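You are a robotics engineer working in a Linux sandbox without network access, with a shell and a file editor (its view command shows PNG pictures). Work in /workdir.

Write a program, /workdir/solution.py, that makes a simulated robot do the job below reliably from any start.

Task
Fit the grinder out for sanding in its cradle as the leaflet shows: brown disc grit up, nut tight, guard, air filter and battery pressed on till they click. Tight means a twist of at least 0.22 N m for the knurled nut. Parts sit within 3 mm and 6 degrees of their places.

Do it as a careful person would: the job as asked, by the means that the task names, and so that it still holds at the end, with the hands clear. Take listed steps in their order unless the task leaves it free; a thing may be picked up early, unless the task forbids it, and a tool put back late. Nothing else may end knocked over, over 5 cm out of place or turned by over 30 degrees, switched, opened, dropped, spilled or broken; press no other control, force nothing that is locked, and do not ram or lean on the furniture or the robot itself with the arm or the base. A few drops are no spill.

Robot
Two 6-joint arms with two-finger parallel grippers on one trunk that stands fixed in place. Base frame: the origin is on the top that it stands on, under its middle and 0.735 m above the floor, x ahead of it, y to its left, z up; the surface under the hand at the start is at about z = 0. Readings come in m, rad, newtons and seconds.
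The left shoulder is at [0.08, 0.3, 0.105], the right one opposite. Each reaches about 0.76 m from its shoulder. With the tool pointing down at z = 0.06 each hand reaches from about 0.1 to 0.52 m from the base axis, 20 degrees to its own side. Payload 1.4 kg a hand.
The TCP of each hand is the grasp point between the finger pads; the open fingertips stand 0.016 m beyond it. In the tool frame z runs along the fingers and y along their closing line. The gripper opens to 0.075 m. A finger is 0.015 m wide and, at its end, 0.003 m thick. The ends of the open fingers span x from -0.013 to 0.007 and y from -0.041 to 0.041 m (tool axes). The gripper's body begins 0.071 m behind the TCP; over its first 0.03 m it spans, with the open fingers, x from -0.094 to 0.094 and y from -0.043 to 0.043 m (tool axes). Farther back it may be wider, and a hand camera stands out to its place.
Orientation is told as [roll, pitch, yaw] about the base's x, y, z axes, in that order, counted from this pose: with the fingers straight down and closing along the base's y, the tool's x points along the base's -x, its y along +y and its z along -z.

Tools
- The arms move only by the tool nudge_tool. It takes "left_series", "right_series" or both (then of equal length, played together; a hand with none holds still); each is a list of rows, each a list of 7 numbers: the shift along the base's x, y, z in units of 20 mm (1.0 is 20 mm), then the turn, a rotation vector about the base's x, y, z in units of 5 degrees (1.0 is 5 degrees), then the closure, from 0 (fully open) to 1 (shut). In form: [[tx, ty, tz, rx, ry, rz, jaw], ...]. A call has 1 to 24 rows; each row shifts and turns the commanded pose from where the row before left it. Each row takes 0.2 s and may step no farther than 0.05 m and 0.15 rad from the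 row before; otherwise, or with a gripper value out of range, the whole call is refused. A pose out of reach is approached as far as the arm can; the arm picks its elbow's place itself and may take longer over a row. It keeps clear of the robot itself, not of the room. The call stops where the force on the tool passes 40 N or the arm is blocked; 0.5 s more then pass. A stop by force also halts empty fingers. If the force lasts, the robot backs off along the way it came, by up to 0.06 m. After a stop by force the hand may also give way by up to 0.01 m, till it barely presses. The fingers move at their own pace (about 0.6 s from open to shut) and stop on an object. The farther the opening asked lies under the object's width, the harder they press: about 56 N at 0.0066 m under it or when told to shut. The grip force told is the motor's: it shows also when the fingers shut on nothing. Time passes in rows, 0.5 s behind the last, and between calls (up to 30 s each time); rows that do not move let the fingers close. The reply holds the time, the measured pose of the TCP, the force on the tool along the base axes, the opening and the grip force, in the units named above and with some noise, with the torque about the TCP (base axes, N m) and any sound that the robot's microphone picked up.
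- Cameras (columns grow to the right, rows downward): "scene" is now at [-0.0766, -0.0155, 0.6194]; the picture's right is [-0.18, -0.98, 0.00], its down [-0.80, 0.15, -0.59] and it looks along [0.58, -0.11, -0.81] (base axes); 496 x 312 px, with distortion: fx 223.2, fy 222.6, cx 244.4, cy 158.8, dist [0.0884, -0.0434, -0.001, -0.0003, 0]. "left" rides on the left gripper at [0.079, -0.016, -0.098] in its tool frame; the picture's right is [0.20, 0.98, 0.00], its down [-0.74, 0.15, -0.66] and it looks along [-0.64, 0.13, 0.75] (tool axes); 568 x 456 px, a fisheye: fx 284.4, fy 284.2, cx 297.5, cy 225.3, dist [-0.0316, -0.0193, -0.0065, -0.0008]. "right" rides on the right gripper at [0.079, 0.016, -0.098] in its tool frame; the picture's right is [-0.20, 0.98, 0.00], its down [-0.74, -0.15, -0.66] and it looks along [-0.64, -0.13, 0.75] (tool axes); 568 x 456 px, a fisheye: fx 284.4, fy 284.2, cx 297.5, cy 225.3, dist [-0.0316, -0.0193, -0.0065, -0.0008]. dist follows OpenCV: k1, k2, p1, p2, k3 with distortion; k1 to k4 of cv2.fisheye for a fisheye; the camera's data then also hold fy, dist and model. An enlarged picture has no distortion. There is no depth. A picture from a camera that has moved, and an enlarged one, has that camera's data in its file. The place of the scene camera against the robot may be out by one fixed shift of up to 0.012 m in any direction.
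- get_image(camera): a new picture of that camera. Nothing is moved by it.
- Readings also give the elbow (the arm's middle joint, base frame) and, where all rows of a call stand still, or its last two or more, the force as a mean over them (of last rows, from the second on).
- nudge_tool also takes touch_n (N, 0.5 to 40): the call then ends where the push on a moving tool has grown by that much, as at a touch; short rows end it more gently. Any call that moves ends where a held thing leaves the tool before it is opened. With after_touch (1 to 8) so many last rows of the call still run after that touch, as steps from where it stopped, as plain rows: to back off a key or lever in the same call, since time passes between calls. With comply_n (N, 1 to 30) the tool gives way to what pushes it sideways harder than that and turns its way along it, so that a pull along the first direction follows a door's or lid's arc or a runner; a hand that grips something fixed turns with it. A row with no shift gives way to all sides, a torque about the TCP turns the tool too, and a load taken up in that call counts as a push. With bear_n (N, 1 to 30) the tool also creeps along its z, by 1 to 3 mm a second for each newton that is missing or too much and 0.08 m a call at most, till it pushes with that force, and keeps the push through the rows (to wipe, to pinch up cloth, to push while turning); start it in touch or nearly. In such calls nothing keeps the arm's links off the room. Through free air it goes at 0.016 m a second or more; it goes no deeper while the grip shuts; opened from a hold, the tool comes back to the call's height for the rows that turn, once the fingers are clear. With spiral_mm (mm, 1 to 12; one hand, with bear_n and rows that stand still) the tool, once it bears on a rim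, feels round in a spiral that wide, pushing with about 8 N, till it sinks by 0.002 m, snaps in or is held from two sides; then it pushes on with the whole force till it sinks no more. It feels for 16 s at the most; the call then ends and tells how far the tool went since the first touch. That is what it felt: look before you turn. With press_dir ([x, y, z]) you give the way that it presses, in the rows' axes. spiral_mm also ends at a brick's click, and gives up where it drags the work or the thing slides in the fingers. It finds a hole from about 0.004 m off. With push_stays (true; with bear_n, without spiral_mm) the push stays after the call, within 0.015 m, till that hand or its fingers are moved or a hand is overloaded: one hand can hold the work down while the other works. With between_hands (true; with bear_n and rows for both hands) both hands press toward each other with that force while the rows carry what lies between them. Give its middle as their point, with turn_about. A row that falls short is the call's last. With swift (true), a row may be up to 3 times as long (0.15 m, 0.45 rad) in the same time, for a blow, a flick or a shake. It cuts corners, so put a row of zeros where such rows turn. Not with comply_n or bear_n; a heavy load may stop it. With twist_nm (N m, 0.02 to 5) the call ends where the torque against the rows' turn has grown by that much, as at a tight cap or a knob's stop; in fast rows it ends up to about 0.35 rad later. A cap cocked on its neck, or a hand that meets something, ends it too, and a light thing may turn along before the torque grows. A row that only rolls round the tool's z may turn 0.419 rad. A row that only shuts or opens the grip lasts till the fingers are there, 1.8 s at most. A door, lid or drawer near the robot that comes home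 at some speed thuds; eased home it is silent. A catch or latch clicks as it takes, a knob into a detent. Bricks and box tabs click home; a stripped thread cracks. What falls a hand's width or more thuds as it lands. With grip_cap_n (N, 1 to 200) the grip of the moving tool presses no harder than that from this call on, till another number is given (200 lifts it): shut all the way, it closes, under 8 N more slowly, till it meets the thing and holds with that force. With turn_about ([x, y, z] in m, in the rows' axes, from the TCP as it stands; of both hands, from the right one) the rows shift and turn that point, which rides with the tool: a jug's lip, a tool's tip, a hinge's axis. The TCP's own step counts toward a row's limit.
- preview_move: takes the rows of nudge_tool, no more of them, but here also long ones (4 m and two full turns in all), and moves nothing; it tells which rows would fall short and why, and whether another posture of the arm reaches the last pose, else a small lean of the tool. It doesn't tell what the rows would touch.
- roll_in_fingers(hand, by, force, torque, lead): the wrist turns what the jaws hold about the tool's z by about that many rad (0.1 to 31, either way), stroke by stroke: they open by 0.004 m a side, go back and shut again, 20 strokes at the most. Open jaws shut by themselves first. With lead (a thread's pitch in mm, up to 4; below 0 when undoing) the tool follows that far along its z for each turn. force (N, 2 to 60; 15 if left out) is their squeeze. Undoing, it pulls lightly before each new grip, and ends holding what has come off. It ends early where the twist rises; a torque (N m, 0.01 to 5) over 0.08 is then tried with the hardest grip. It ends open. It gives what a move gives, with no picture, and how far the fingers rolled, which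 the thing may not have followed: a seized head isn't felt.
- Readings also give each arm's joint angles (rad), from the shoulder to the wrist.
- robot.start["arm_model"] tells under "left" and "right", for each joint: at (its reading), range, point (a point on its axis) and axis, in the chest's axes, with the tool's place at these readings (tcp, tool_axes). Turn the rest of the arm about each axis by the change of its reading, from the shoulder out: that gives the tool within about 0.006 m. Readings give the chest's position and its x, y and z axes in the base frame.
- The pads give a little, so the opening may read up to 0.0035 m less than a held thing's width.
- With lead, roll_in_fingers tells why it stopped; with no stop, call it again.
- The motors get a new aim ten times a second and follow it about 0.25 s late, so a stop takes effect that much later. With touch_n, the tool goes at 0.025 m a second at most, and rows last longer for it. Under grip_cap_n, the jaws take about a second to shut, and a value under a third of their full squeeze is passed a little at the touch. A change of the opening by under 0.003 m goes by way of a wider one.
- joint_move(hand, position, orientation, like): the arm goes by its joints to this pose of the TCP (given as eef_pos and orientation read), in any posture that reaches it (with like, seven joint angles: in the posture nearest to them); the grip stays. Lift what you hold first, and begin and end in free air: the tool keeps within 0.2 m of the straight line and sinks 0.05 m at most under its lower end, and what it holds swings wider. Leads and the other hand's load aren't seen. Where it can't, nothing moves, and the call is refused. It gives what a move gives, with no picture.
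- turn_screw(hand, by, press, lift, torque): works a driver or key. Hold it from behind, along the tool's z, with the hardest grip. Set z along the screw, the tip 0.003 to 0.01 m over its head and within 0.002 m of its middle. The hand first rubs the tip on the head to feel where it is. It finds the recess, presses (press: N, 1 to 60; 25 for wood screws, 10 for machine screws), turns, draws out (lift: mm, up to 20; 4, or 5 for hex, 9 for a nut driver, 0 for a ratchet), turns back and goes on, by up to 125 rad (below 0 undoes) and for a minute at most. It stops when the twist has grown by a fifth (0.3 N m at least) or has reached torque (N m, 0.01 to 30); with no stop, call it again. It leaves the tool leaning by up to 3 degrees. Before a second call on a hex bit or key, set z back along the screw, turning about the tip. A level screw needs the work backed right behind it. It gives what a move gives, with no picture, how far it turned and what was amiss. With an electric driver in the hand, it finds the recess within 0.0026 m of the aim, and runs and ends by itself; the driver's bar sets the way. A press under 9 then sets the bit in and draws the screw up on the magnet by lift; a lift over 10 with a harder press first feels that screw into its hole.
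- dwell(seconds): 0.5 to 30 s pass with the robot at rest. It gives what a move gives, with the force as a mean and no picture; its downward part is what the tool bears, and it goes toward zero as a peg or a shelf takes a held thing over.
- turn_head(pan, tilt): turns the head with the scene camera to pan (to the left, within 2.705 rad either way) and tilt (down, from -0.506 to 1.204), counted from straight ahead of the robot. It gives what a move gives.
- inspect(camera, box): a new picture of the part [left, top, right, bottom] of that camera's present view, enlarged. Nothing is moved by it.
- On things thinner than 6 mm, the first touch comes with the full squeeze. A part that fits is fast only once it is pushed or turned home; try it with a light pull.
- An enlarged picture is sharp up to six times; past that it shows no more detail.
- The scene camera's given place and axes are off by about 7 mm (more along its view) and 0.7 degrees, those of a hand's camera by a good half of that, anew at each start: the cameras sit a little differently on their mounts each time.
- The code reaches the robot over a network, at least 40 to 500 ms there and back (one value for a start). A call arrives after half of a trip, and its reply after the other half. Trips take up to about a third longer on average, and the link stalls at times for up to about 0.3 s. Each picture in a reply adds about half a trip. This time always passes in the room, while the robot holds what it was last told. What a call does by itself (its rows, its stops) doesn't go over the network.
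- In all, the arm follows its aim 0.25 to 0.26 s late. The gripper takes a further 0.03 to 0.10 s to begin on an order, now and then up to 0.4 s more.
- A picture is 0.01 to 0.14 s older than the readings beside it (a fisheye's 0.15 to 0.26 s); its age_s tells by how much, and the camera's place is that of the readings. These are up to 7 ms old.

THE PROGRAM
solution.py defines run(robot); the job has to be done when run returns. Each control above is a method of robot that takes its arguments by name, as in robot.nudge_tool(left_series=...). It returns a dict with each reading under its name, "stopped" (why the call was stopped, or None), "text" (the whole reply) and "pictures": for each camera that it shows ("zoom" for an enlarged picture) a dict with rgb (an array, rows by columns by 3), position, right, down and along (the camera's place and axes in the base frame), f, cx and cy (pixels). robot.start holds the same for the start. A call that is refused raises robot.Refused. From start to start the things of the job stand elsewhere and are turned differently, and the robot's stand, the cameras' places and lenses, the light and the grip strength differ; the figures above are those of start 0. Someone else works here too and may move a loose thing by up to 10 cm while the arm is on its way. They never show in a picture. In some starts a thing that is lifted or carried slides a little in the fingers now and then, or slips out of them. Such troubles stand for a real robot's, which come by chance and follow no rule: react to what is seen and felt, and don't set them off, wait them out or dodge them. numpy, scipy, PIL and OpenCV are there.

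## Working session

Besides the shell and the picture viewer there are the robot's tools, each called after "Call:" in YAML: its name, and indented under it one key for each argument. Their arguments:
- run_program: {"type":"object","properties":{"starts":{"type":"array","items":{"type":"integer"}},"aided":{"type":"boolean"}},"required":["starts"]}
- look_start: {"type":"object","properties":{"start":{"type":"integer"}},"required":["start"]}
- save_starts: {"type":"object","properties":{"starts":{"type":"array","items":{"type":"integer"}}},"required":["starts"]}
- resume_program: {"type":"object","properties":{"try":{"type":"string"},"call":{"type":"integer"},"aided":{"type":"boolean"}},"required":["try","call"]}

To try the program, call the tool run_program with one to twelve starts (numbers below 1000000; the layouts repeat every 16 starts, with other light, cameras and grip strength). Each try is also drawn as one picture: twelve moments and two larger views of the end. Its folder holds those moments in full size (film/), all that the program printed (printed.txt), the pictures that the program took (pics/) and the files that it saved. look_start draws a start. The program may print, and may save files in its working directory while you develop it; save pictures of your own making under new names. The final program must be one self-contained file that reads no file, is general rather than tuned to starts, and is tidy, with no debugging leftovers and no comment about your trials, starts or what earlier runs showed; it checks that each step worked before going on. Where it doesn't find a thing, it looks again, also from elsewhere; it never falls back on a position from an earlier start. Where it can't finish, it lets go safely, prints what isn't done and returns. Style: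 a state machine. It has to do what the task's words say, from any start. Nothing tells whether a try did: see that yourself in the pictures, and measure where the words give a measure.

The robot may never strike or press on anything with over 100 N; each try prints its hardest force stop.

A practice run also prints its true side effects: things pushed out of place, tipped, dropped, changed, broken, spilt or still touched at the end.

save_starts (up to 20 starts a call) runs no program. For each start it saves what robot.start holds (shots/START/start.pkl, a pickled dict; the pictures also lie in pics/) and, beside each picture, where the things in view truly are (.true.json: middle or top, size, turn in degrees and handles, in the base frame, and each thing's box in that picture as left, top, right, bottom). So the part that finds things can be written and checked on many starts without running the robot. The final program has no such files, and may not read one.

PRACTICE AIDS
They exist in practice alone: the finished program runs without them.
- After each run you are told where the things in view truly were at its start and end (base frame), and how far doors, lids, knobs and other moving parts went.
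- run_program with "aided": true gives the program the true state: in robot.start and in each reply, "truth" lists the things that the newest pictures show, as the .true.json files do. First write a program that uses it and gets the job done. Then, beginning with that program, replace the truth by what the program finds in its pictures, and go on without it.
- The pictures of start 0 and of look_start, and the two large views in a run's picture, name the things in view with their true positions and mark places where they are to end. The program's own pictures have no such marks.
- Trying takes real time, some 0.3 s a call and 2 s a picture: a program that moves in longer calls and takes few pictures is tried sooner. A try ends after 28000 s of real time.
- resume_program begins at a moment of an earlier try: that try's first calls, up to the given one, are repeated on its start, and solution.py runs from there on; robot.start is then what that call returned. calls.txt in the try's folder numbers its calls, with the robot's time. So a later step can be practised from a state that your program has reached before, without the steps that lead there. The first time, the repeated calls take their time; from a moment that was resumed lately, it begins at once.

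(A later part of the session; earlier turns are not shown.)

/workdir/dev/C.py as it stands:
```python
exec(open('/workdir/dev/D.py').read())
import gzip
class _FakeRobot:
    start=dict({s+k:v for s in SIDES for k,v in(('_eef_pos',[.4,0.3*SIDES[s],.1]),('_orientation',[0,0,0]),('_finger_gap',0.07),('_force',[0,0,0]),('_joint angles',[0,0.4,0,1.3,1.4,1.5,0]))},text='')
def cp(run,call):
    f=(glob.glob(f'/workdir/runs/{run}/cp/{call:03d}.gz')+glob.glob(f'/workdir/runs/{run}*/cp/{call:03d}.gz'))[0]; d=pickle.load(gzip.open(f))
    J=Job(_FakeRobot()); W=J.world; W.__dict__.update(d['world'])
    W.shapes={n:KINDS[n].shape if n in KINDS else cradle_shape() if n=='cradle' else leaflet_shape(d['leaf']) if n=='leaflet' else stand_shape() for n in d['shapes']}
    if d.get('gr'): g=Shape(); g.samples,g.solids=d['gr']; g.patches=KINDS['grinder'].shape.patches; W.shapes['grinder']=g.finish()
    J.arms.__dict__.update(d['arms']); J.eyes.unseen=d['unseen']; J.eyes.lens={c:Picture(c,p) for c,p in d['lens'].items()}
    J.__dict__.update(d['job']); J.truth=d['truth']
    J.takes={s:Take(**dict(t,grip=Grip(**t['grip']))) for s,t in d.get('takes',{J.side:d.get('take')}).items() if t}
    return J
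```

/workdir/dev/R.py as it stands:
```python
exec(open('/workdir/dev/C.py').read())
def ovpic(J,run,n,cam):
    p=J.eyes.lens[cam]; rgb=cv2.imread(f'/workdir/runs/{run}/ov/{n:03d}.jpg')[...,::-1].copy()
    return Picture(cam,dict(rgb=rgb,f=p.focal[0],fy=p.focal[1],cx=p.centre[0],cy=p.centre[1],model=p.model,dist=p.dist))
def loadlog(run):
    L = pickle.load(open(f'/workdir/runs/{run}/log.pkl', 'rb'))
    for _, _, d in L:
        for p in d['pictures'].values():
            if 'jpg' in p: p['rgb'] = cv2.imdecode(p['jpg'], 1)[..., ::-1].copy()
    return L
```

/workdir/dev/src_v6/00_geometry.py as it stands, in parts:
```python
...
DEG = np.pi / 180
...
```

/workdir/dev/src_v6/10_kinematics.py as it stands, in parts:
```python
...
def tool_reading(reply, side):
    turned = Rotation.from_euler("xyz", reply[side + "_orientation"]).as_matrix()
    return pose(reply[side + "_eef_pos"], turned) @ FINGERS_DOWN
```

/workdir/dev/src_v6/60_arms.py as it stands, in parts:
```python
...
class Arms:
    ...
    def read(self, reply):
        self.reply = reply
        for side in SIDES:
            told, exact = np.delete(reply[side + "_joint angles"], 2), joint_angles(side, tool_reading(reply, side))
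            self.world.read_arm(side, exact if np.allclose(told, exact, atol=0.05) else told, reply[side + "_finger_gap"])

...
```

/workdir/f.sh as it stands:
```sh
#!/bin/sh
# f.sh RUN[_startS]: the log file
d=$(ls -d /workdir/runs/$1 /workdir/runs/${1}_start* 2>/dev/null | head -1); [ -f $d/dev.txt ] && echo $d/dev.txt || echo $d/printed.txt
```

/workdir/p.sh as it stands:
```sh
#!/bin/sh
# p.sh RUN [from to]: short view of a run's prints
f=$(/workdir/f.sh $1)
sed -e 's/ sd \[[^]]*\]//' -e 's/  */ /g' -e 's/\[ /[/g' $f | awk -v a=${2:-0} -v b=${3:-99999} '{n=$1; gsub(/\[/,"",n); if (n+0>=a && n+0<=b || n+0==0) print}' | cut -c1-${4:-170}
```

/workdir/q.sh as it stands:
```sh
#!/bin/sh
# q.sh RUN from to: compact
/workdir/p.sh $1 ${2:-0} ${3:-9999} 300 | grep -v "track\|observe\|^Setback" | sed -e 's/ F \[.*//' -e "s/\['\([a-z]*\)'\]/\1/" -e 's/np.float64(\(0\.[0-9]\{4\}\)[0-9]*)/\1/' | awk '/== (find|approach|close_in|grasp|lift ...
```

```bash
cd /workdir && ./p.sh 050_start37 1 135 | cut -c1-190 | grep -v "^\[0 " | head -120
```

```text
[4 10s] MISS 13 pace 0.035 free True held None F 3
[10 17s] observe scene grinder q0.68 n589 d [-1.9 -1.6 3.9] [0.3 0.8 0.5]
[10 17s] observe scene cradle q0.71 n446 d [-0.7 -0.8 -0.1] [-0.4 -0.2 -0.3]
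[10 17s] observe scene pad q0.86 n124 d [0.6 -1. -0.6] [-0.1 -0.1 0. ]
[10 17s] observe scene blue disc q0.86 n104 d [-0.8 -0.3 0.4] [0.2 0. -0. ]
[10 17s] observe scene disc q0.83 n104 d [-1.5 -1.3 0.6] [-0. -0.5 0. ]
[10 18s] observe scene battery q0.70 n256 d [-0.8 -0.5 -0.5] [-0. -0.2 -4.3]
[10 19s] observe scene guard q0.82 n212 d [1.5 -0.1 -0.7] [0.1 -0. -2.3]
[10 20s] observe scene filter q0.83 n124 d [1.6 -0.9 -0.4] [-0.2 -0. 2.5]
[10 20s] observe scene nut q0.79 n142 d [1.2 1. 0.1] [0. 0. -0.]
[10 21s] observe scene flange q0.79 n110 d [-0.8 1.2 0. ] [0. -0. 0.]
[11 26s] MISS 10 pace 0.035 free True held None F 6
[12 32s] about right True grinder:0.72/671 cradle:0.68/327 pad:0.84/125 blue disc:0.85/104 disc:0.84/77 battery:0.83/117 filter:0.83/138 flange:0.82/50 d [9.2 1.9 3.4] [-
[15 42s] about left True grinder:0.58/458 cradle:0.68/472 pad:0.85/75 blue disc:0.87/54 disc:0.82/104 battery:0.74/90 guard:0.79/130 nut:0.78/128 flange:0.69/109 d [18.4 
[15 42s] == look_ahead ['guard'] left TRUE [418. -328. 27.] z0 tilt 0 yaw 77.0 gap 75.1 F [0.7 0.7 2.1]
[15 43s] == find ['guard'] left TRUE [418. -328. 27.] z0 tilt 0 yaw 77.0 gap 75.1 F [0.7 0.7 2.1]
[15 43s] == approach ['guard'] left TRUE [418. -328. 27.] z0 tilt 0 yaw 77.0 gap 75.1 F [0.7 0.7 2.1]
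[18 55s] about right True grinder:0.70/315 battery:0.76/249 guard:0.84/209 d [-3.2 1.7 3.8] [0.1 0.5 0.5]
[18 55s] track right guard q0.84 n209 d [-0. -0. -0.] [0. 0.1 -0.1]
[18 55s] == close_in ['guard'] right TRUE [418. -328. 27.] z0 tilt 0 yaw 77.0 gap 23.8 F [0.7 -0.3 2.8]
[20 59s] track right guard q0.78 n178 d [0.2 1. 1.7] [-0.2 0.3 -0.3]
[21 61s] settle miss [0. 0.8 -1.3]
[22 63s] take right shift 0.76 miss [0.3 -0.3 1.9]
[22 63s] == grasp ['guard'] right TRUE [418. -328. 27.] z0 tilt 0 yaw 77.0 gap 23.8 F [1.3 0.1 3. ]
[23 65s] == lift ['guard'] right TRUE [417. -329. 27.] z-1 tilt 1 yaw 77.0 gap 3.5 F [0.7 -0.2 2.9]
[25 70s] track right guard q0.80 n134 d [-0.8 0.9 4.1] [-0. 1.5 0.1]
[25 70s] == set_aside ['guard'] right TRUE [413. -329. 74.] z44 tilt 2 yaw 77.0 gap 3.5 F [0.3 -1.7 -5.7]
[27 81s] track right guard q0.75 n159 d [2.9 1.9 -23.2] [1. -2.7 2.7]
[28 82s] PLAY stopped in row 1 (right hand): the held thing left the tool; the commanded pose is now the measured one ['stopped in row 1 (right hand): the held thing left
[28 82s] MISS 17 pace 0.004 free False held guard F 1
[31 87s] == approach ['guard'] right TRUE [351. -359. 31.] z-19 tilt 25 yaw 145.0 gap 14.0 F [0. 0.8 -2.6]
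[32 89s] renewed {'hand': 'right', 'position': [0.3164000000000001, -0.34780000000000005, 0.13469999999999993], 'orientation': [0.02400000000000002, -0.43599999999999994,
[35 96s] about right False guard:0.34/200 d [0. 0. 0.] [0. 0. 0.]
[35 96s] track right guard q0.34 n200 d [0. 0. 0.] [0. 0. 0.]
[35 96s] SETBACK the guard is no longer where it was
[35 96s] == take_stock ['guard'] right TRUE [351. -359. 31.] z-19 tilt 25 yaw 145.0 gap 23.9 F [2.4 -0.9 3.3]
[35 96s] == find ['guard'] right TRUE [351. -359. 31.] z-19 tilt 25 yaw 145.0 gap 23.9 F [2.4 -0.9 3.3]
[37 101s] track scene pad q0.86 n124 d [-0.3 -0. -0.3] [0.2 0. 0. ]
[38 102s] track scene blue disc q0.85 n104 d [-0. 0. -0.1] [0.4 0.4 0. ]
[39 103s] track scene disc q0.83 n104 d [-0.3 -0.4 0.2] [0. -0.3 -0. ]
[47 129s] about right True grinder:0.66/507 cradle:0.73/296 disc:0.69/41 battery:0.77/209 nut:0.85/19 flange:0.79/112 d [-2.5 -0.9 0.7] [-1.1 -0. 0.2]
[49 140s] about right True grinder:0.61/610 cradle:0.69/424 disc:0.25/19 battery:0.60/154 nut:0.83/49 flange:0.76/111 d [0.3 -0.9 1.3] [-0.5 0.3 0. ]
[52 158s] MISS 11 pace 0.035 free True held None F 10
[53 162s] about left True grinder:0.63/109 battery:0.82/154 d [2.8 0.6 -0.9] [0.3 0.2 0.3]
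[57 180s] about right True grinder:0.59/274 battery:0.17/222 d [-0.2 0.3 -0.1] [-0.3 -0.2 0.3]
[61 206s] about left True nut:0.78/121 d [-1.2 -0.2 -0.6] [0.1 0.3 -0.1]
[61 218s] SETBACK the guard was not found
[61 218s] == take_stock ['guard'] left TRUE [351. -359. 31.] z-19 tilt 25 yaw 145.0 gap 75.1 F [-1.9 2.3 -2.9]
[61 218s] == find ['guard'] left TRUE [351. -359. 31.] z-19 tilt 25 yaw 145.0 gap 75.1 F [-1.9 2.3 -2.9]
[64 229s] track scene pad q0.86 n124 d [0.1 0. -0.1] [0. -0. 0.]
[65 230s] track scene blue disc q0.85 n104 d [0.1 0.1 -0.1] [0. 0. 0.]
[66 231s] track scene disc q0.84 n104 d [-0.3 -0.1 0.4] [-0. -0. -0.]
[74 260s] about right True grinder:0.64/516 cradle:0.55/296 disc:0.66/40 battery:0.20/206 flange:0.60/112 d [-1.5 -0.5 0.1] [-0.6 -0.2 -0.1]
[77 291s] about left True grinder:0.74/243 battery:0.16/86 d [-0.4 0.1 -0.5] [0. 0.3 -0.2]
[80 316s] about left True blue disc:0.86/104 d [0.1 -1.9 -3.7] [0.4 0.1 0.1]
[86 333s] about left True pad:0.84/123 blue disc:0.82/102 disc:0.79/88 d [0.9 -1.1 -0.9] [0. -0.1 0.2]
[88 339s] about left True grinder:0.67/378 cradle:0.67/358 pad:0.86/125 blue disc:0.84/95 disc:0.77/86 filter:0.80/43 flange:0.68/100 d [-2.4 -0.8 -1.3] [0.3 0.3 0.1]
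[91 347s] about right True grinder:0.74/456 cradle:0.73/281 pad:0.85/130 blue disc:0.78/82 battery:0.11/122 filter:0.79/141 flange:0.69/108 d [-0.4 0.7 0. ] [0.2 -0.2 -0.
[94 368s] about left True grinder:0.71/227 pad:0.86/87 blue disc:0.86/104 disc:0.79/84 d [0.6 1.1 0.5] [0.2 -0.3 -0.1]
[94 368s] SETBACK the guard was not found
[94 368s] == take_stock ['guard'] left TRUE [351. -359. 31.] z-19 tilt 25 yaw 145.0 gap 75.1 F [-1.5 0.6 1.6]
[97 373s] == find ['guard'] left TRUE [351. -359. 31.] z-19 tilt 25 yaw 145.0 gap 75.1 F [5. -2.7 1.8]
[98 377s] MISS 17 pace 0.035 free True held None F 5
[99 378s] track scene pad q0.86 n124 d [-0. 0.1 0. ] [0.4 0.1 -0. ]
[100 379s] track scene blue disc q0.85 n104 d [-0. -0. -0.1] [0.3 -0. 0. ]
[101 380s] track scene disc q0.83 n104 d [-0.3 -0.2 0.4] [0.2 -0.1 -0. ]
[109 411s] about right False grinder:0.52/559 cradle:0.58/409 battery:0.28/249 flange:0.70/48 d [0. 0. 0.] [0. 0. 0.]
[109 411s] observe right guard q0.78 n214 d [2.3 -3.5 3.7] [-1.7 -1.6 0.6]
[109 411s] == approach ['guard'] right TRUE [351. -359. 31.] z-19 tilt 25 yaw 145.0 gap 74.4 F [3.2 -1.1 2.6]
[112 421s] about right True guard:0.81/193 d [-1.5 -0.4 -0.5] [0.5 -0.2 -0.2]
[112 421s] track right guard q0.81 n193 d [0.1 -0. 0.2] [0.2 -0.1 -0.1]
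[112 421s] == close_in ['guard'] right TRUE [351. -359. 31.] z-19 tilt 25 yaw 145.0 gap 24.2 F [3.9 1.4 2. ]
[113 423s] MISS 41 pace 0.012 free True held None F 16
[114 425s] track right guard q0.75 n193 d [2.6 1.1 -1.1] [0.6 -0.6 0.5]
[115 429s] SETBACK the hand was stopped
[115 429s] == take_stock ['guard'] right TRUE [351. -359. 31.] z-19 tilt 25 yaw 145.0 gap 24.2 F [-8. -4.1 21.9]
[118 436s] MISS 12 pace 0.004 free False held None F 6
[118 436s] == find ['guard'] right TRUE [351. -359. 31.] z-19 tilt 25 yaw 145.0 gap 29.4 F [-2.2 -5.5 2.2]
[118 436s] == approach ['guard'] right TRUE [351. -359. 31.] z-19 tilt 25 yaw 145.0 gap 29.4 F [-2.2 -5.5 2.2]
[119 440s] MISS 27 pace 0.035 free True held None F 3
[120 442s] about right True guard:0.82/184 d [-1.1 -0.5 -1. ] [0.2 0.1 -0.3]
[120 442s] track right guard q0.82 n184 d [0. -0. 0.1] [0. -0. -0.1]
[120 442s] == close_in ['guard'] right TRUE [351. -359. 31.] z-19 tilt 25 yaw 145.0 gap 24.1 F [1.4 2.6 1.8]
[122 447s] track right guard q0.82 n159 d [-0.6 -0.4 0.5] [-0.1 0. -0.1]
[123 449s] settle miss [2.1 0.9 0.9]
[124 452s] settle miss [-0.8 -0.1 -0.6]
[125 454s] take right direct 0.54 miss [1.5 -0.9 2.2]
[125 454s] == grasp ['guard'] right TRUE [351. -359. 31.] z-19 tilt 25 yaw 145.0 gap 24.1 F [-0.2 1.4 3.1]
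[126 455s] == lift ['guard'] right TRUE [350. -354. 33.] z-17 tilt 28 yaw 150.0 gap 2.8 F [0.7 3. 4.1]
[128 461s] track right guard q0.79 n99 d [1.2 -3.7 5.8] [0. 2.5 4.1]
[128 461s] == carry ['guard'] right TRUE [343. -353. 80.] z32 tilt 26 yaw 151.0 gap 2.8 F [-0.5 0.3 -4.3]
[131 472s] track scene grinder q0.79 n280 d [0.2 -0.1 0. ] [-0. 0.1 0. ]
[131 472s] track scene guard q0.75 n189 d [-0. 0.2 -1. ] [0.1 -0.5 0.9]
[132 474s] track right grinder q0.77 n174 d [-1.8 -1.3 1.6] [-0.1 0.4 -0.1]
[132 474s] track right guard q0.74 n99 d [0. -0.1 -0.1] [0.1 0. -0.1]
[132 474s] seat off [-0. 4.4 78.5] lean 0.8 yaw 0.9 TRUE [364. 79. 210.] z182 tilt 1 yaw -88.0 gap 2.8 F [-6. -8.4 -7.9]
[132 474s] == align ['guard'] right off [-0. 4.4 78.5] lean 0.8 yaw 0.9 TRUE [364. 79. 210.] z182 tilt 1 yaw -88.0 gap 2.8 F [-6. -8.4 -7.9]
```

```bash
cd /workdir && ./q.sh 050_start160 100 290 170 | grep -v "^\[0 \|seat \|about" | head -90
```

```text
[110 293s] approach pad left
[115 310s] close_in pad right
[118 317s] settle miss [0.8 -1.1 -0.4]
[119 319s] take right shift 0.34 miss [-0.1 0.7 1.7]
[119 319s] grasp pad right
[120 321s] lift pad right
[122 326s] == set_aside pad right TRUE [246. 33. 59.] z36 tilt 168 yaw 127.0 gap 31.9
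[122 326s] == hand_over pad right TRUE [246. 33. 59.] z36 tilt 168 yaw 127.0 gap 31.9
[123 337s] PLAY stopped in row 20 (right hand): the held thing left the tool; the commanded pose is now the measured one ['heard: thud', 'stopped in row 20 (right hand): 
[123 337s] MISS 95 pace 0.035 free True held pad F 2
[123 337s] SETBACK the arm was stopped on its way
[123 337s] == take_stock pad right TRUE [208. -38. 50.] z-21 tilt 88 yaw 158.0 gap 0.2
[124 339s] find pad right
[125 340s] renewed {'hand': 'right', 'position': [0.21039999999999998, -0.04650000000000004, 0.2653], 'orientation': [0.017000000000000015, -0.544, 1.145], 'like': [1.002
[136 370s] approach pad left
[138 377s] close_in pad left
[141 384s] settle miss [0.8 -0.9 1.4]
[142 386s] take left direct 0.97 miss [-1.5 -1.2 -0. ]
[142 386s] grasp pad left
[145 394s] lift pad left
[147 401s] == carry pad left TRUE [203. -43. 117.] z49 tilt 105 yaw 168.0 gap 7.6
[152 419s] align pad left
[156 431s] settle miss [0.7 -2.4 -6.2]
[159 439s] settle miss [0.1 -0.9 -8.5]
[161 443s] insert pad left
[167 461s] release pad left
[170 468s] verify pad left
[174 481s] verified
[174 481s] == go_on pad left TRUE [360. -10. 143.] z134 tilt 0 yaw 57.0 gap 21.5
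[174 482s] find disc left
[174 482s] approach disc left
[177 491s] close_in disc left
[180 499s] settle miss [3.5 -2. 5.1]
[181 502s] settle miss [4.6 -2. 4.4]
[182 505s] settle miss [4.2 -1.6 4.9]
[183 507s] settle miss [4. -3.7 4. ]
[183 507s] SETBACK the hand does not get to its place
[183 507s] == take_stock disc left TRUE [420. 140. 61.] z60 tilt 0 yaw -90.0 gap 32.7
[186 512s] find disc left
[186 512s] approach disc left
[189 523s] close_in disc left
[192 529s] settle miss [-1.2 -1.1 -8.7]
[193 532s] settle miss [-0.5 -0.4 -7.2]
[194 534s] settle miss [-2. -0.7 -8.7]
[195 535s] settle miss [-0.6 -0.5 -7.9]
[195 535s] SETBACK the hand does not get to its place
[195 536s] == take_stock disc left TRUE [420. 140. 61.] z60 tilt 0 yaw -90.0 gap 32.5
[198 541s] MISS 11 pace 0.004 free False held None F 3
[198 541s] find disc left
[198 541s] approach disc left
[201 548s] close_in disc left
[204 555s] settle miss [0.7 -5.6 2.2]
[205 556s] settle miss [0.3 -3.8 -0.5]
[206 558s] settle miss [0.2 -5.2 -0.3]
[207 561s] settle miss [0.3 -5.7 1.9]
[207 561s] SETBACK the hand does not get to its place
[207 561s] == take_stock disc left TRUE [420. 140. 61.] z60 tilt 0 yaw -90.0 gap 32.3
[210 567s] find disc left
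[210 567s] approach disc left
[213 577s] close_in disc left
[216 583s] settle miss [0.5 -0.2 -5.4]
[217 585s] settle miss [-0.7 0.1 -5.7]
[218 587s] settle miss [-0.8 1.6 -5.8]
[219 588s] settle miss [-0.4 -1.2 -3.5]
[220 591s] take left direct 0.32 miss [-0.7 5. 2. ]
[220 591s] grasp disc left
[223 600s] lift disc left
[225 605s] == carry disc left TRUE [417. 137. 117.] z79 tilt 38 yaw -97.0 gap 0.3
[229 617s] align disc left
[233 627s] settle miss [1.6 -2.4 -3. ]
[236 634s] settle miss [1.8 -1.7 -4.3]
[239 641s] settle miss [2. -1. -2.8]
[242 649s] settle miss [2.8 -1.1 -1.3]
[244 652s] insert disc left
[254 684s] SETBACK the brown disc does not go on
[254 684s] == take_stock disc left off [2.2 5.2 12.3] lean 5.5 yaw 15.4 TRUE [366. -12. 165.] z158 tilt 6 yaw -74.0 gap 0.3
[256 688s] == carry disc left off [2.3 9.1 32.6] lean 5.6 yaw 15.2 TRUE [369. -13. 185.] z177 tilt 6 yaw -74.0 gap 0.3
[259 694s] align disc left
[263 704s] settle miss [3.8 -0.2 -3.1]
[266 711s] settle miss [3.5 0.6 -2.6]
[269 717s] settle miss [4.9 0.3 -2.5]
[272 724s] settle miss [3.4 -1. -1.9]
[274 728s] insert disc left
[284 765s] release disc left
[287 774s] verify disc left
[289 780s] MISS 15 pace 0.035 free True held None F 6
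[290 782s] verified
[290 782s] == go_on disc left TRUE [361. -12. 153.] z152 tilt 0 yaw -72.0 gap 8.4
[290 782s] == finish [] left 
```

```bash
cd /workdir && grep -n "renewed\|PLAY\|DROPPED\|settle" runs/050_start160/dev.txt | cut -c1-330 | head -30; grep -n "joint_move" runs/050_start160/calls.txt; echo; grep "settle" runs/044_start160/dev.txt | head -20
```

```text
26:[ 23   61s]   settle miss [ 0.4  1.1 -0.4]
43:[ 37  103s]   settle miss [-0.1 -0.   1.8]
59:[ 45  122s]   PLAY None ['heard: snap']
74:[ 58  153s]   settle miss [ 0.1 -0.6 -1.2]
91:[ 70  188s]   settle miss [ 0.9  0.2 -0.9]
95:[ 72  196s]   settle miss [0.3 0.4 0.2]
123:[ 90  245s]   settle miss [-0.4 -0.3 -0.7]
127:[ 97  263s] DROPPED pad [309.4 171.1 170.2]
140:[118  317s]   settle miss [ 0.8 -1.1 -0.4]
147:[123  337s]   PLAY stopped in row 20 (right hand): the held thing left the tool; the commanded pose is now the measured one ['heard: thud', 'stopped in row 20 (right hand): the held thing left the tool; the commanded pose is now the measured one']
152:[125  340s]   renewed {'hand': 'right', 'position': [0.21039999999999998, -0.04650000000000004, 0.2653], 'orientation': [0.017000000000000015, -0.544, 1.145], 'like': [1.0024981406923734, -0.11014127597528339, 0.0, 1.3957046291503201, 1.3186101423680814, 1.4803525338918266, -0.12232232579181306]} head pan, tilt: [-0.002, 0.9
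162:[141  384s]   settle miss [ 0.8 -0.9  1.4]
179:[156  431s]   settle miss [ 0.7 -2.4 -6.2]
185:[159  439s]   settle miss [ 0.1 -0.9 -8.5]
215:[180  499s]   settle miss [ 3.5 -2.   5.1]
216:[181  502s]   settle miss [ 4.6 -2.   4.4]
217:[182  505s]   settle miss [ 4.2 -1.6  4.9]
218:[183  507s]   settle miss [ 4.  -3.7  4. ]
227:[192  529s]   settle miss [-1.2 -1.1 -8.7]
228:[193  532s]   settle miss [-0.5 -0.4 -7.2]
229:[194  534s]   settle miss [-2.  -0.7 -8.7]
230:[195  535s]   settle miss [-0.6 -0.5 -7.9]
240:[204  555s]   settle miss [ 0.7 -5.6  2.2]
241:[205  556s]   settle miss [ 0.3 -3.8 -0.5]
242:[206  558s]   settle miss [ 0.2 -5.2 -0.3]
243:[207  561s]   settle miss [ 0.3 -5.7  1.9]
252:[216  583s]   settle miss [ 0.5 -0.2 -5.4]
253:[217  585s]   settle miss [-0.7  0.1 -5.7]
254:[218  587s]   settle miss [-0.8  1.6 -5.8]
255:[219  588s]   settle miss [-0.4 -1.2 -3.5]
125:125 287.4 s joint_move

[ 23  117s]   settle miss [0.1 1.2 0.5]
[ 37  173s]   settle miss [-1.  -0.9  1.2]
[ 39  181s]   settle miss [ 0.3 -0.9 -0.7]
[ 41  189s]   settle miss [0.7 0.2 2.2]
[ 43  197s]   settle miss [0.3 1.  0.7]
[ 65  274s]   settle miss [-0.6 -2.7 -0.7]
[ 66  276s]   settle miss [-0.7  0.9 -0.2]
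[ 77  325s]   settle miss [ 0.4  2.3 -1.2]
[ 79  337s]   settle miss [ 1.1  0.6 -0. ]
[ 81  347s]   settle miss [ 1.2 -0.6  0.8]
[ 83  358s]   settle miss [-0.3  0.1  0.2]
[100  438s]   settle miss [ 0.8 -2.  -0.4]
[101  441s]   settle miss [ 0.3  0.8 -0.3]
```

```bash
cd /workdir && cat > /tmp/t.py <<'EOF'
exec(open('/workdir/dev/R.py').read())
import gzip,glob
run='050_start160'; L=loadlog(run)
np.set_printoptions(precision=1,suppress=True,linewidth=200)
for f in sorted(glob.glob(f'runs/{run}/cp/*.gz')):
    d=pickle.loads(gzip.open(f).read()); n=d['n']
    if not 85<n<232: continue
    a=d['arms']; s='left'; T=tool_reading(L[n][2],s); aim=a['aim'][s]
    print(n,d['state'],(aim-T)[:3,3]*1000,Rotation.from_matrix(aim[:3,:3]@T[:3,:3].T).as_rotvec()/DEG,'sag',a['sag'][s]*1000,'q',np.round(L[n][2]['left_joint angles'],2).tolist())
for n in range(136,157):
    t=[l for l in L[n][2]['text'].split('\n') if not l.startswith(('left_','right_','clock','chest','head','left joints','right joints'))]
    if t and L[n][0]=='nudge_tool': print(n,t)
EOF
python3 /tmp/t.py
```

```text
Traceback (most recent call last):
  File "/tmp/t.py", line 8, in <module>
    a=d['arms']; s='left'; T=tool_reading(L[n][2],s); aim=a['aim'][s]
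                             ~~~~~~~~~~~~^^^^^^^^^^^
  File "/workdir/src/10_kinematics.py", line 78, in tool_reading
    turned = Rotation.from_euler("xyz", reply[side + "_orientation"]).as_matrix()
                                        ~~~~~^^^^^^^^^^^^^^^^^^^^^^^
KeyError: 'left_orientation'
```

```bash
cd /workdir && sed -i "s/    a=d\['arms'\]/    while 'left_orientation' not in L[n][2]: n-=1\n    a=d['arms']/" /tmp/t.py && python3 /tmp/t.py
```

```text
86 close_in [-4.7 -8.2 -1. ] [-1.9  1.4 -1. ] sag [ 11.7  -7.3  -3.   -6.  -12.2   4.7] q [-0.21, 0.18, 0.0, 1.83, 1.37, 0.7, -0.35]
91 grasp [-1.8 -5.2 -1.8] [-1.1  0.9 -0.1] sag [ 6.3 -2.  -5.6 -1.1 -9.3  6. ] q [-0.04, 0.19, 0.0, 2.06, 0.97, 0.66, -0.11]
94 lift [ 0.2 -2.6 10.1] [ 0.1 -1.  -0.4] sag [ 6.3 -2.  -5.6 -1.1 -9.3  6. ] q [-0.03, 0.14, 0.0, 1.99, 1.08, 0.62, -0.09]
97 take_stock [-0.7 -5.  11.6] [-1.2 -0.8  0. ] sag [ 6.3 -2.  -5.6 -1.1 -9.3  6. ] q [-0.03, 0.1, 0.0, 1.81, 1.3, 0.62, -0.09]
98 find [-0.9 -5.3 12.8] [-1.  -1.  -0.1] sag [ 6.3 -2.  -8.3 -4.7 -9.3  6. ] q [-0.03, 0.09, 0.0, 1.74, 1.39, 0.61, -0.09]
109 approach [-1.9 -2.2 -0.9] [ 1.1  0.5 -0.5] sag [ 7.5 -1.9 -1.3 -0.3 -4.7 -7. ] q [0.66, 0.18, 0.0, 1.47, 1.48, 1.11, -1.53]
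114 close_in [ 0.1  2.4 12.1] [ 0.9 -2.2  1.2] sag [ -0.1  11.4 -14.5   4.   -1.4   6. ] q [-0.51, -0.13, 0.0, 1.12, 1.21, 1.53, -0.07]
119 grasp [ 0.5  1.9 10.8] [ 0.8 -2.   1. ] sag [ -0.1  11.4 -14.5   4.   -1.4   6. ] q [-0.52, -0.13, 0.0, 1.12, 1.21, 1.53, -0.07]
120 lift [ 0.6  1.9 10.7] [ 0.7 -1.9  1. ] sag [ -0.1  11.4 -14.5   4.   -1.4   6. ] q [-0.52, -0.13, 0.0, 1.12, 1.21, 1.53, -0.07]
121 hand_over [ 0.7  1.8 10.4] [ 0.7 -1.9  1. ] sag [ -0.1  11.4 -14.5   4.   -1.4   6. ] q [-0.52, -0.13, 0.0, 1.12, 1.21, 1.53, -0.07]
123 take_stock [ 0.3  2.1 10. ] [ 0.8 -1.8  1.1] sag [ -0.1  11.4 -14.5   4.   -1.4   6. ] q [-0.52, -0.13, 0.0, 1.12, 1.21, 1.53, -0.07]
124 find [ 0.3  2.  10.1] [ 0.8 -1.8  1.1] sag [ -0.1  11.4 -14.5   4.   -1.4   6. ] q [-0.52, -0.13, 0.0, 1.12, 1.21, 1.53, -0.07]
135 approach [-3.   4.2  1.3] [0.2 1.8 0.7] sag [-15.   -5.1 -27.7  17.7 -30.1 -17. ] q [0.6, -0.29, 0.0, 1.71, 1.45, 0.93, -1.12]
137 close_in [ 1.  -1.7  3.3] [ 0.4 -1.2  2.7] sag [  7.9 -28.1 -21.5  13.8  27.2  30. ] q [0.96, -0.01, 0.0, 1.76, 1.04, 1.29, 0.52]
142 grasp [-1.3  1.6  1. ] [ 0.8 -1.1  1.6] sag [  8.9 -30.  -14.   19.8  28.5  25.5] q [1.02, 0.06, 0.0, 1.94, 0.75, 1.37, 0.62]
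145 lift [ 0.9 -2.2 23.6] [-1.9 -2.5  1.7] sag [  8.9 -30.  -14.   19.8  28.5  25.5] q [1.02, 0.05, 0.0, 1.85, 0.88, 1.38, 0.63]
146 carry [ 1.2 -1.6 15.8] [-0.4 -1.5  1.7] sag [  8.9 -24.8 -35.   21.1  28.5  25.5] q [1.03, 0.05, 0.0, 1.65, 1.1, 1.39, 0.63]
150 align [-0.8  1.9  9.3] [-1.3 -1.2 -1.3] sag [-10.3 -30.    3.9 -27.  -38.3 -18.8] q [1.25, -0.04, 0.0, 2.41, -0.59, 2.56, -1.5]
159 insert [3.7 2.4 6.4] [-0.8 -0.3 -1.9] sag [-15.  -30.    4.1   2.8 -40.   -5.8] q [1.23, 0.01, 0.0, 2.5, -0.72, 2.51, -1.53]
165 release [ 2.7  2.6 -0.6] [-0.4  0.9 -2.6] sag [-15.  -30.    4.1   2.8 -40.   -5.8] q [1.23, 0.12, 0.0, 2.54, -0.88, 2.52, -1.5]
170 verify [-2.4  7.3  8.7] [-0.7  0.2 -1.5] sag [-15.  -30.    4.1   2.8 -40.   -5.8] q [1.35, 0.05, 0.0, 2.59, -0.82, 2.64, -1.44]
173 approach [-2.4  0.8 -0.8] [-1.8 -0.2  2. ] sag [ -4.2 -10.2 -24.6  -4.1  14.   24.2] q [-0.52, -0.13, 0.0, 1.15, 1.22, 1.49, -0.11]
176 close_in [ 1.4  0.7 11.4] [-0.2 -0.4  2.5] sag [ 15.  -12.  -35.   35.   38.5  30. ] q [0.31, -0.59, 0.0, 2.64, 0.2, 1.57, 1.56]
183 take_stock [-0.8  4.2  6.3] [1.  0.9 1.5] sag [ 12.5 -30.  -35.   35.   40.   25.1] q [0.34, -0.39, 0.0, 2.69, -0.05, 1.6, 1.57]
186 approach [ 1.9  1.1 19.1] [ 0.1 -0.1  2.1] sag [ 12.5 -30.  -35.   35.   40.   25.1] q [0.35, -0.63, 0.0, 2.7, 0.13, 1.62, 1.58]
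188 close_in [ 1.1 -0.1  6.1] [-0.5 -1.4 -1.2] sag [ -7.3 -30.    0.4 -13.5 -13.6 -20.4] q [0.95, -0.18, 0.0, 2.28, 0.48, 2.26, -0.86]
195 take_stock [0.9 3.9 4. ] [-1.3  0.2 -1.2] sag [-15.  -30.    2.9   7.6 -27.3 -18.1] q [0.86, -0.07, 0.0, 2.41, 0.18, 2.15, -1.0]
198 approach [ 1.7 -1.2 23. ] [-2.7 -2.1 -0. ] sag [-15.  -30.    2.9   7.6 -27.3 -18.1] q [0.95, -0.16, 0.0, 2.4, 0.37, 2.2, -0.91]
200 close_in [1.8 2.2 6.5] [-1.7  0.3 -1.4] sag [-15.  -24.3 -35.   35.  -40.  -13. ] q [0.52, -0.59, 0.0, 2.63, 0.24, 1.54, -1.66]
207 take_stock [0.  3.6 6.1] [-1.8  0.5  0.1] sag [-15.  -30.  -28.8  35.  -40.   -6. ] q [0.5, -0.39, 0.0, 2.67, -0.0, 1.5, -1.67]
210 approach [ 1.4 -0.  18.9] [-1.9 -0.2 -1.4] sag [-15.  -30.  -28.8  35.  -40.   -6. ] q [0.51, -0.62, 0.0, 2.68, 0.2, 1.51, -1.67]
212 close_in [2.5 2.5 6.1] [-0.8  1.   2.7] sag [ -5.9 -30.   -9.6  -2.8   6.2  30. ] q [-0.19, 0.4, 0.0, 1.58, 1.13, 0.62, -0.01]
220 grasp [-1.3 -1.3 -0.4] [1.4 1.6 2.2] sag [ -2.8 -30.   -0.5  -2.2  18.2  30. ] q [-0.07, 0.46, 0.0, 1.76, 0.76, 0.68, 0.18]
223 lift [-0.8  5.9  6.8] [3.9 0.  2.2] sag [ -2.8 -30.   -0.5  -2.2  18.2  30. ] q [-0.06, 0.42, 0.0, 1.68, 0.86, 0.64, 0.2]
224 carry [ 0.   1.2 23.3] [ 1.5 -2.1  1.7] sag [ -2.8 -30.   -9.2  -4.8  18.2  30. ] q [-0.06, 0.39, 0.0, 1.52, 1.07, 0.64, 0.2]
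227 align [-0.2 -1.3  6.3] [-0.4  1.1  2.2] sag [ 12.4 -30.  -16.9  35.   40.   13. ] q [0.36, -0.14, 0.0, 2.56, -0.72, 0.89, 1.4]
```

```bash
cd /workdir && wc -l src/*.py && diff -r dev/src_v6 src | head -120
```

```text
    99 src/00_geometry.py
    81 src/10_kinematics.py
   377 src/20_shapes.py
   190 src/30_vision.py
   224 src/40_world.py
   189 src/50_planner.py
   170 src/60_arms.py
   398 src/70_eyes.py
   390 src/80_parts.py
   669 src/90_job.py
  2787 total
diff -r dev/src_v6/70_eyes.py src/70_eyes.py
324a325,332
>     def has_left_stand(self, name):
>         """Whether a thing that is thought to lie on its stand is seen not to."""
>         for guess in self.on_stand(name):
>             if name in self.world.shapes and norm((guess.pose - self.world.pose(name))[:3, 3]) < 0.01:
>                 fit = self.world.track(self.close_up("scene", guess.points), name, [spread(1, 2)], GOOD_FIT)
>                 return fit.count > 30 and fit.quality < GOOD_FIT
>         return False
> 
diff -r dev/src_v6/90_job.py src/90_job.py
141,143c141,143
<     def seek_fallen(self):
<         """Looks for the part in whatever way it may lie, till a guess from one picture is borne out by another."""
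<         eyes, name, guesses, blots, aimed_at = self.eyes, self.name, [], [], np.full(3, np.inf)
---
>     def seek_fallen(self, name):
>         """Looks for a thing in whatever way it may lie, till a guess from one picture is borne out by another."""
>         eyes, guesses, blots, aimed_at = self.eyes, [], [], np.full(3, np.inf)
163a164,170
>     def check_stands(self):
>         """A falling part may knock a disc off its stand, and that may come to lie on top of it."""
>         self.park()
>         for name in filter(self.eyes.has_left_stand, KINDS):
>             self.eyes.lose(name)
>             self.seek_fallen(name)
> 
365a373
>             self.check_stands()
367c375
<             if name != self.name or not self.seek_fallen():
---
>             if name != self.name or not self.seek_fallen(name):
```

```bash
cd /workdir && cat src/60_arms.py
```

```text
# ---------------------------------------------------------------------------------------------------------------------
# Moving the arms
# ---------------------------------------------------------------------------------------------------------------------

STIFFNESS = np.array([60, 60, 60, 30, 8, 8])
LEAST_MOTION = np.array([8, 10, 12, 16, 16, 20]) * 1e-3
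MOST_SAG = np.array([15, 30, 35, 35, 40, 30]) * 1e-3
SWINGING, BRISK, STEADY, SLOW = 0.045, 0.035, 0.012, 0.004
MOST_MISS, MOST_FRICTION = 0.05, 20


class Setback(Exception):
    """A step did not go as planned."""


def friction(q):
    """By how much each joint trails its aim as it goes; the shoulder does so the more, the more it bears."""
    return np.array([7, max(9, 16 + 19 * np.sin(q[1])), 17.5, 17.5, 14.5, 13.5]) * 1e-3


def yielding(side, q, point):
    """By how much the joints' aims have to lead for each newton that is to push down through a point."""
    return -np.r_[EZ, np.cross(point, EZ)] @ joint_twists(side, q) / STIFFNESS


class Arms:
    """Each joint trails its aim by its friction, against its way of going, and by a sag that is measured on the go."""

    def __init__(self, robot, world):
        self.robot, self.world = robot, world
        self.read(robot.start)
        self.aim = {side: tool_reading(robot.start, side) for side in SIDES}
        self.opening = dict(world.gap)
        self.going = {side: np.zeros(6) for side in SIDES}
        self.sag = {side: np.zeros(6) for side in SIDES}
        self.clicks, self.strayed, self.emptied = 0, set(), set()

    def read(self, reply):
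        self.reply = reply
        for side in SIDES:
            told, exact = np.delete(reply[side + "_joint angles"], 2), joint_angles(side, tool_reading(reply, side))
            self.world.read_arm(side, exact if np.allclose(told, exact, atol=0.05) else told, reply[side + "_finger_gap"])

    def row(self, side, aim, opening):
        turned = Rotation.from_matrix(aim[:3, :3] @ self.aim[side][:3, :3].T).as_rotvec()
        moved, self.aim[side] = aim[:3, 3] - self.aim[side][:3, 3], aim
        self.opening[side] = opening
        return [*map(float, moved / 0.02), *map(float, turned / (5 * DEG)), float(np.clip(1 - opening / FULL_GAP, 0, 1))]

    def play(self, side, aims, openings=None, **options):
        """Sends the aims as rows; tells why the call was stopped, if it was."""
        openings = np.broadcast_to(self.opening[side] if openings is None else openings, len(aims))
        for first in range(0, len(aims), 24):
            before, rows = self.aim[side], [self.row(side, *pair) for pair in list(zip(aims, openings))[first:first + 24]]
            try:
                self.read(self.robot.nudge_tool(**{side + "_series": rows}, **options))
            except self.robot.Refused as refusal:
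                self.aim[side] = before
                raise Setback(f"a move was refused ({refusal})") from refusal
            self.clicks += any(sound in self.reply["text"] for sound in ("click", "snap"))
            self.emptied |= {hand for hand in SIDES if f"({hand} hand): the held thing left" in self.reply["text"]}
            if self.reply["stopped"] or "out of reach" in self.reply["text"]:
                self.aim[side], self.going[side] = tool_reading(self.reply, side), np.zeros(6)
                self.strayed.add(side)
                if self.reply["stopped"] or first + 24 < len(aims):
                    return self.reply["stopped"] or "out of reach"
        return None

    def aims_for(self, side, points, pace, push=0.0, earlier=()):
        """The earlier aims, and ones that lead the arm along a true joint path, easing in and out, while the tool pushes down."""
        path = dense(np.asarray(points), 0.002) - self.world.joint_error(side)
        tools = tool_pose(side, path)
        turned = Rotation.from_matrix(tools[1:, :3, :3] @ np.swapaxes(tools[:-1, :3, :3], 1, 2)).magnitude()
        rows = np.maximum(norm(np.diff(path, axis=0) * JOINT_REACH, axis=1) / pace, turned / min(3 * pace + 0.005, 0.135))
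        rows = np.r_[0, np.cumsum(np.maximum(rows, norm(np.diff(tools[:, :3, 3], axis=0), axis=1) / pace))]
        count = int(np.ceil(rows[-1])) + 2
        speeds = np.minimum(1, np.minimum((np.arange(count) + 1) / 2, (count - np.arange(count)) / 3))
        marks = np.cumsum(speeds) / speeds.sum() * rows[-1]
        aims, turning_point = list(earlier), path[0]
        for q in np.array([np.interp(marks, rows, joint) for joint in path.T]).T:
            moves = np.abs(q - turning_point) > 0.0015
            self.going[side] = np.where(moves, np.sign(q - turning_point), self.going[side])
            turning_point = np.where(moves, q, turning_point)
            lead = self.sag[side] + friction(q) * self.going[side] + push * yielding(side, q, tool_pose(side, q)[:3, 3])
            aim = tool_pose(side, np.clip(q + lead, JOINT_LOW + 0.01, JOINT_HIGH - 0.01))
            last = aims[-1] if aims else self.aim[side]
            step = to_twist(inverse(last) @ aim)
            parts = int(max(norm(step[:3]) / 0.047, norm(step[3:]) / 0.143)) + 1
            aims += [between(last, aim, (k + 1) / parts) for k in range(parts)]
        return aims

    def measure_sag(self, side, weights):
        q = self.world.joints[side]
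        sag = joint_angles(side, self.aim[side]) - q - friction(q) * self.going[side]
        change = weights * np.abs(self.going[side]) * np.nan_to_num(sag - self.sag[side])
        self.sag[side] = np.clip(self.sag[side] + change, -MOST_SAG, MOST_SAG)

    def follow(self, side, points, pace=BRISK, opening=None, free=True, push=0.0, **options):
        """Follows a true joint path from where the arm is. After a free move the sag is measured anew,
        unless the arm has been held up: then it goes back the way it came."""
        if not np.isfinite(points).all():
            raise Setback("a pose is out of reach")
        points = np.array([self.world.true_joints(side), *points])
        aims = self.aims_for(side, points, pace, push)
        stopped = self.play(side, aims, opening, **options)
        if stopped or not free:
            return stopped
        misses = (self.world.pose(side) - tool_pose(side, points[-1]), tool_reading(self.reply, side) - self.aim[side])
        if min(norm(miss[:3, 3]) for miss in misses) > MOST_MISS or norm(self.reply[side + "_force"]) > MOST_FRICTION:
            if side not in self.strayed:
                self.play(side, self.aims_for(side, points[:-14:-1], STEADY))
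            raise Setback("the arm met something")
        self.measure_sag(side, np.ptp(points, axis=0) > 0.6 * LEAST_MOTION)
        return None

    def straight(self, side, start, goal):
        """The true joint path along the straight way between two tool poses."""
        step = to_twist(inverse(start) @ goal)
        count = int(max(norm(step[:3]) / 0.01, norm(step[3:]) / 0.05)) + 1
        return joint_angles(side, np.array([between(start, goal, (k + 1) / count) for k in range(count)]))

    def glide(self, side, goal, pace=STEADY, **options):
        return self.follow(side, self.straight(side, self.world.pose(side), goal), pace, **options)

    def run_up(self, side, goal, way):
        """The joint angles from which every joint has a definite way to go as the tool comes along this vector."""
        end = joint_angles(side, goal)
        motion = end - joint_angles(side, shift(*-way) @ goal)
        direction = np.where(np.abs(motion) > 0.002, np.sign(motion), np.where(self.going[side] < 0, -1, 1))
        return end - direction * np.maximum(np.abs(motion), LEAST_MOTION)

    def settle(self, side, goal, way=-0.008 * EZ):
        """Comes to a pose exactly. Friction bars small corrections, so it backs off and comes in again."""
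        start, end = self.run_up(side, goal, way), joint_angles(side, goal)
        backing = self.aims_for(side, [self.world.true_joints(side), start], STEADY)
        aims = self.aims_for(side, [start, end], SLOW, earlier=backing)
        if self.play(side, aims) or norm((tool_reading(self.reply, side) - self.aim[side])[:3, 3]) > MOST_MISS:
            raise Setback("the hand was stopped")
        self.measure_sag(side, 0.7)

    def home_in(self, side, goal, way=-0.008 * EZ):
        for tolerance in (0.002, 0.002, 0.003, 0.0045):
            self.settle(side, goal, way)
            if norm((self.world.pose(side) - goal)[:3, 3]) < tolerance:
                return
        raise Setback("the hand does not get to its place")

    def renew_aim(self, side):
        """A stop leaves the robot with an aim that is not known exactly; in free air, this gives it a known one.
        An arm that has got into an odd posture is parked."""
        if side in self.strayed:
            q = self.world.joints[side]
            q = q if np.allclose(joint_angles(side, tool_pose(side, q)), q, atol=0.01) else PARK
            aim = tool_pose(side, q)
            angles = Rotation.from_matrix((aim @ FINGERS_DOWN)[:3, :3]).as_euler("xyz")
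            with suppress(self.robot.Refused):
                self.read(self.robot.joint_move(hand=side, position=aim[:3, 3].tolist(), orientation=angles.tolist(),
                                                like=np.insert(q, 2, 0).tolist()))
                self.aim[side], self.going[side] = aim, np.zeros(6)
                self.strayed.remove(side)

    def bear(self, side, aim, point, forces):
        """From an aim on, pushes down through a point with one of the forces in each row."""
        leads = np.outer(forces, yielding(side, self.world.true_joints(side), point))
        return self.play(side, tool_pose(side, joint_angles(side, aim) + leads))

    def jaws(self, side, opening, **options):
        return self.play(side, [self.aim[side]], opening, **options)
```

```bash
cd /workdir && cat dev/R.py | head -60; grep -l joint_move runs/04[5-9]_*/calls.txt runs/050_*/calls.txt
```

```text
exec(open('/workdir/dev/C.py').read())
def ovpic(J,run,n,cam):
    p=J.eyes.lens[cam]; rgb=cv2.imread(f'/workdir/runs/{run}/ov/{n:03d}.jpg')[...,::-1].copy()
    return Picture(cam,dict(rgb=rgb,f=p.focal[0],fy=p.focal[1],cx=p.centre[0],cy=p.centre[1],model=p.model,dist=p.dist))
def loadlog(run):
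    L = pickle.load(open(f'/workdir/runs/{run}/log.pkl', 'rb'))
    for _, _, d in L:
        for p in d['pictures'].values():
            if 'jpg' in p: p['rgb'] = cv2.imdecode(p['jpg'], 1)[..., ::-1].copy()
    return L
runs/045_start167/calls.txt
runs/045_start168/calls.txt
runs/046_start0/calls.txt
runs/046_start1/calls.txt
runs/046_start10/calls.txt
runs/046_start12/calls.txt
runs/046_start14/calls.txt
runs/046_start15/calls.txt
runs/046_start2/calls.txt
runs/046_start3/calls.txt
runs/046_start4/calls.txt
runs/046_start5/calls.txt
runs/046_start6/calls.txt
runs/047_start0/calls.txt
runs/047_start10/calls.txt
runs/047_start12/calls.txt
runs/047_start14/calls.txt
runs/047_start15/calls.txt
runs/047_start2/calls.txt
runs/047_start4/calls.txt
runs/047_start5/calls.txt
runs/047_start6/calls.txt
runs/048_start179/calls.txt
runs/048_start187/calls.txt
runs/049_start193/calls.txt
runs/049_start194/calls.txt
runs/049_start195/calls.txt
runs/049_start196/calls.txt
runs/049_start197/calls.txt
runs/049_start198/calls.txt
runs/049_start199/calls.txt
runs/049_start200/calls.txt
runs/049_start201/calls.txt
runs/049_start202/calls.txt
runs/049_start203/calls.txt
runs/049_start204/calls.txt
runs/050_start160/calls.txt
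runs/050_start206/calls.txt
runs/050_start210/calls.txt
runs/050_start218/calls.txt
runs/050_start37/calls.txt
```

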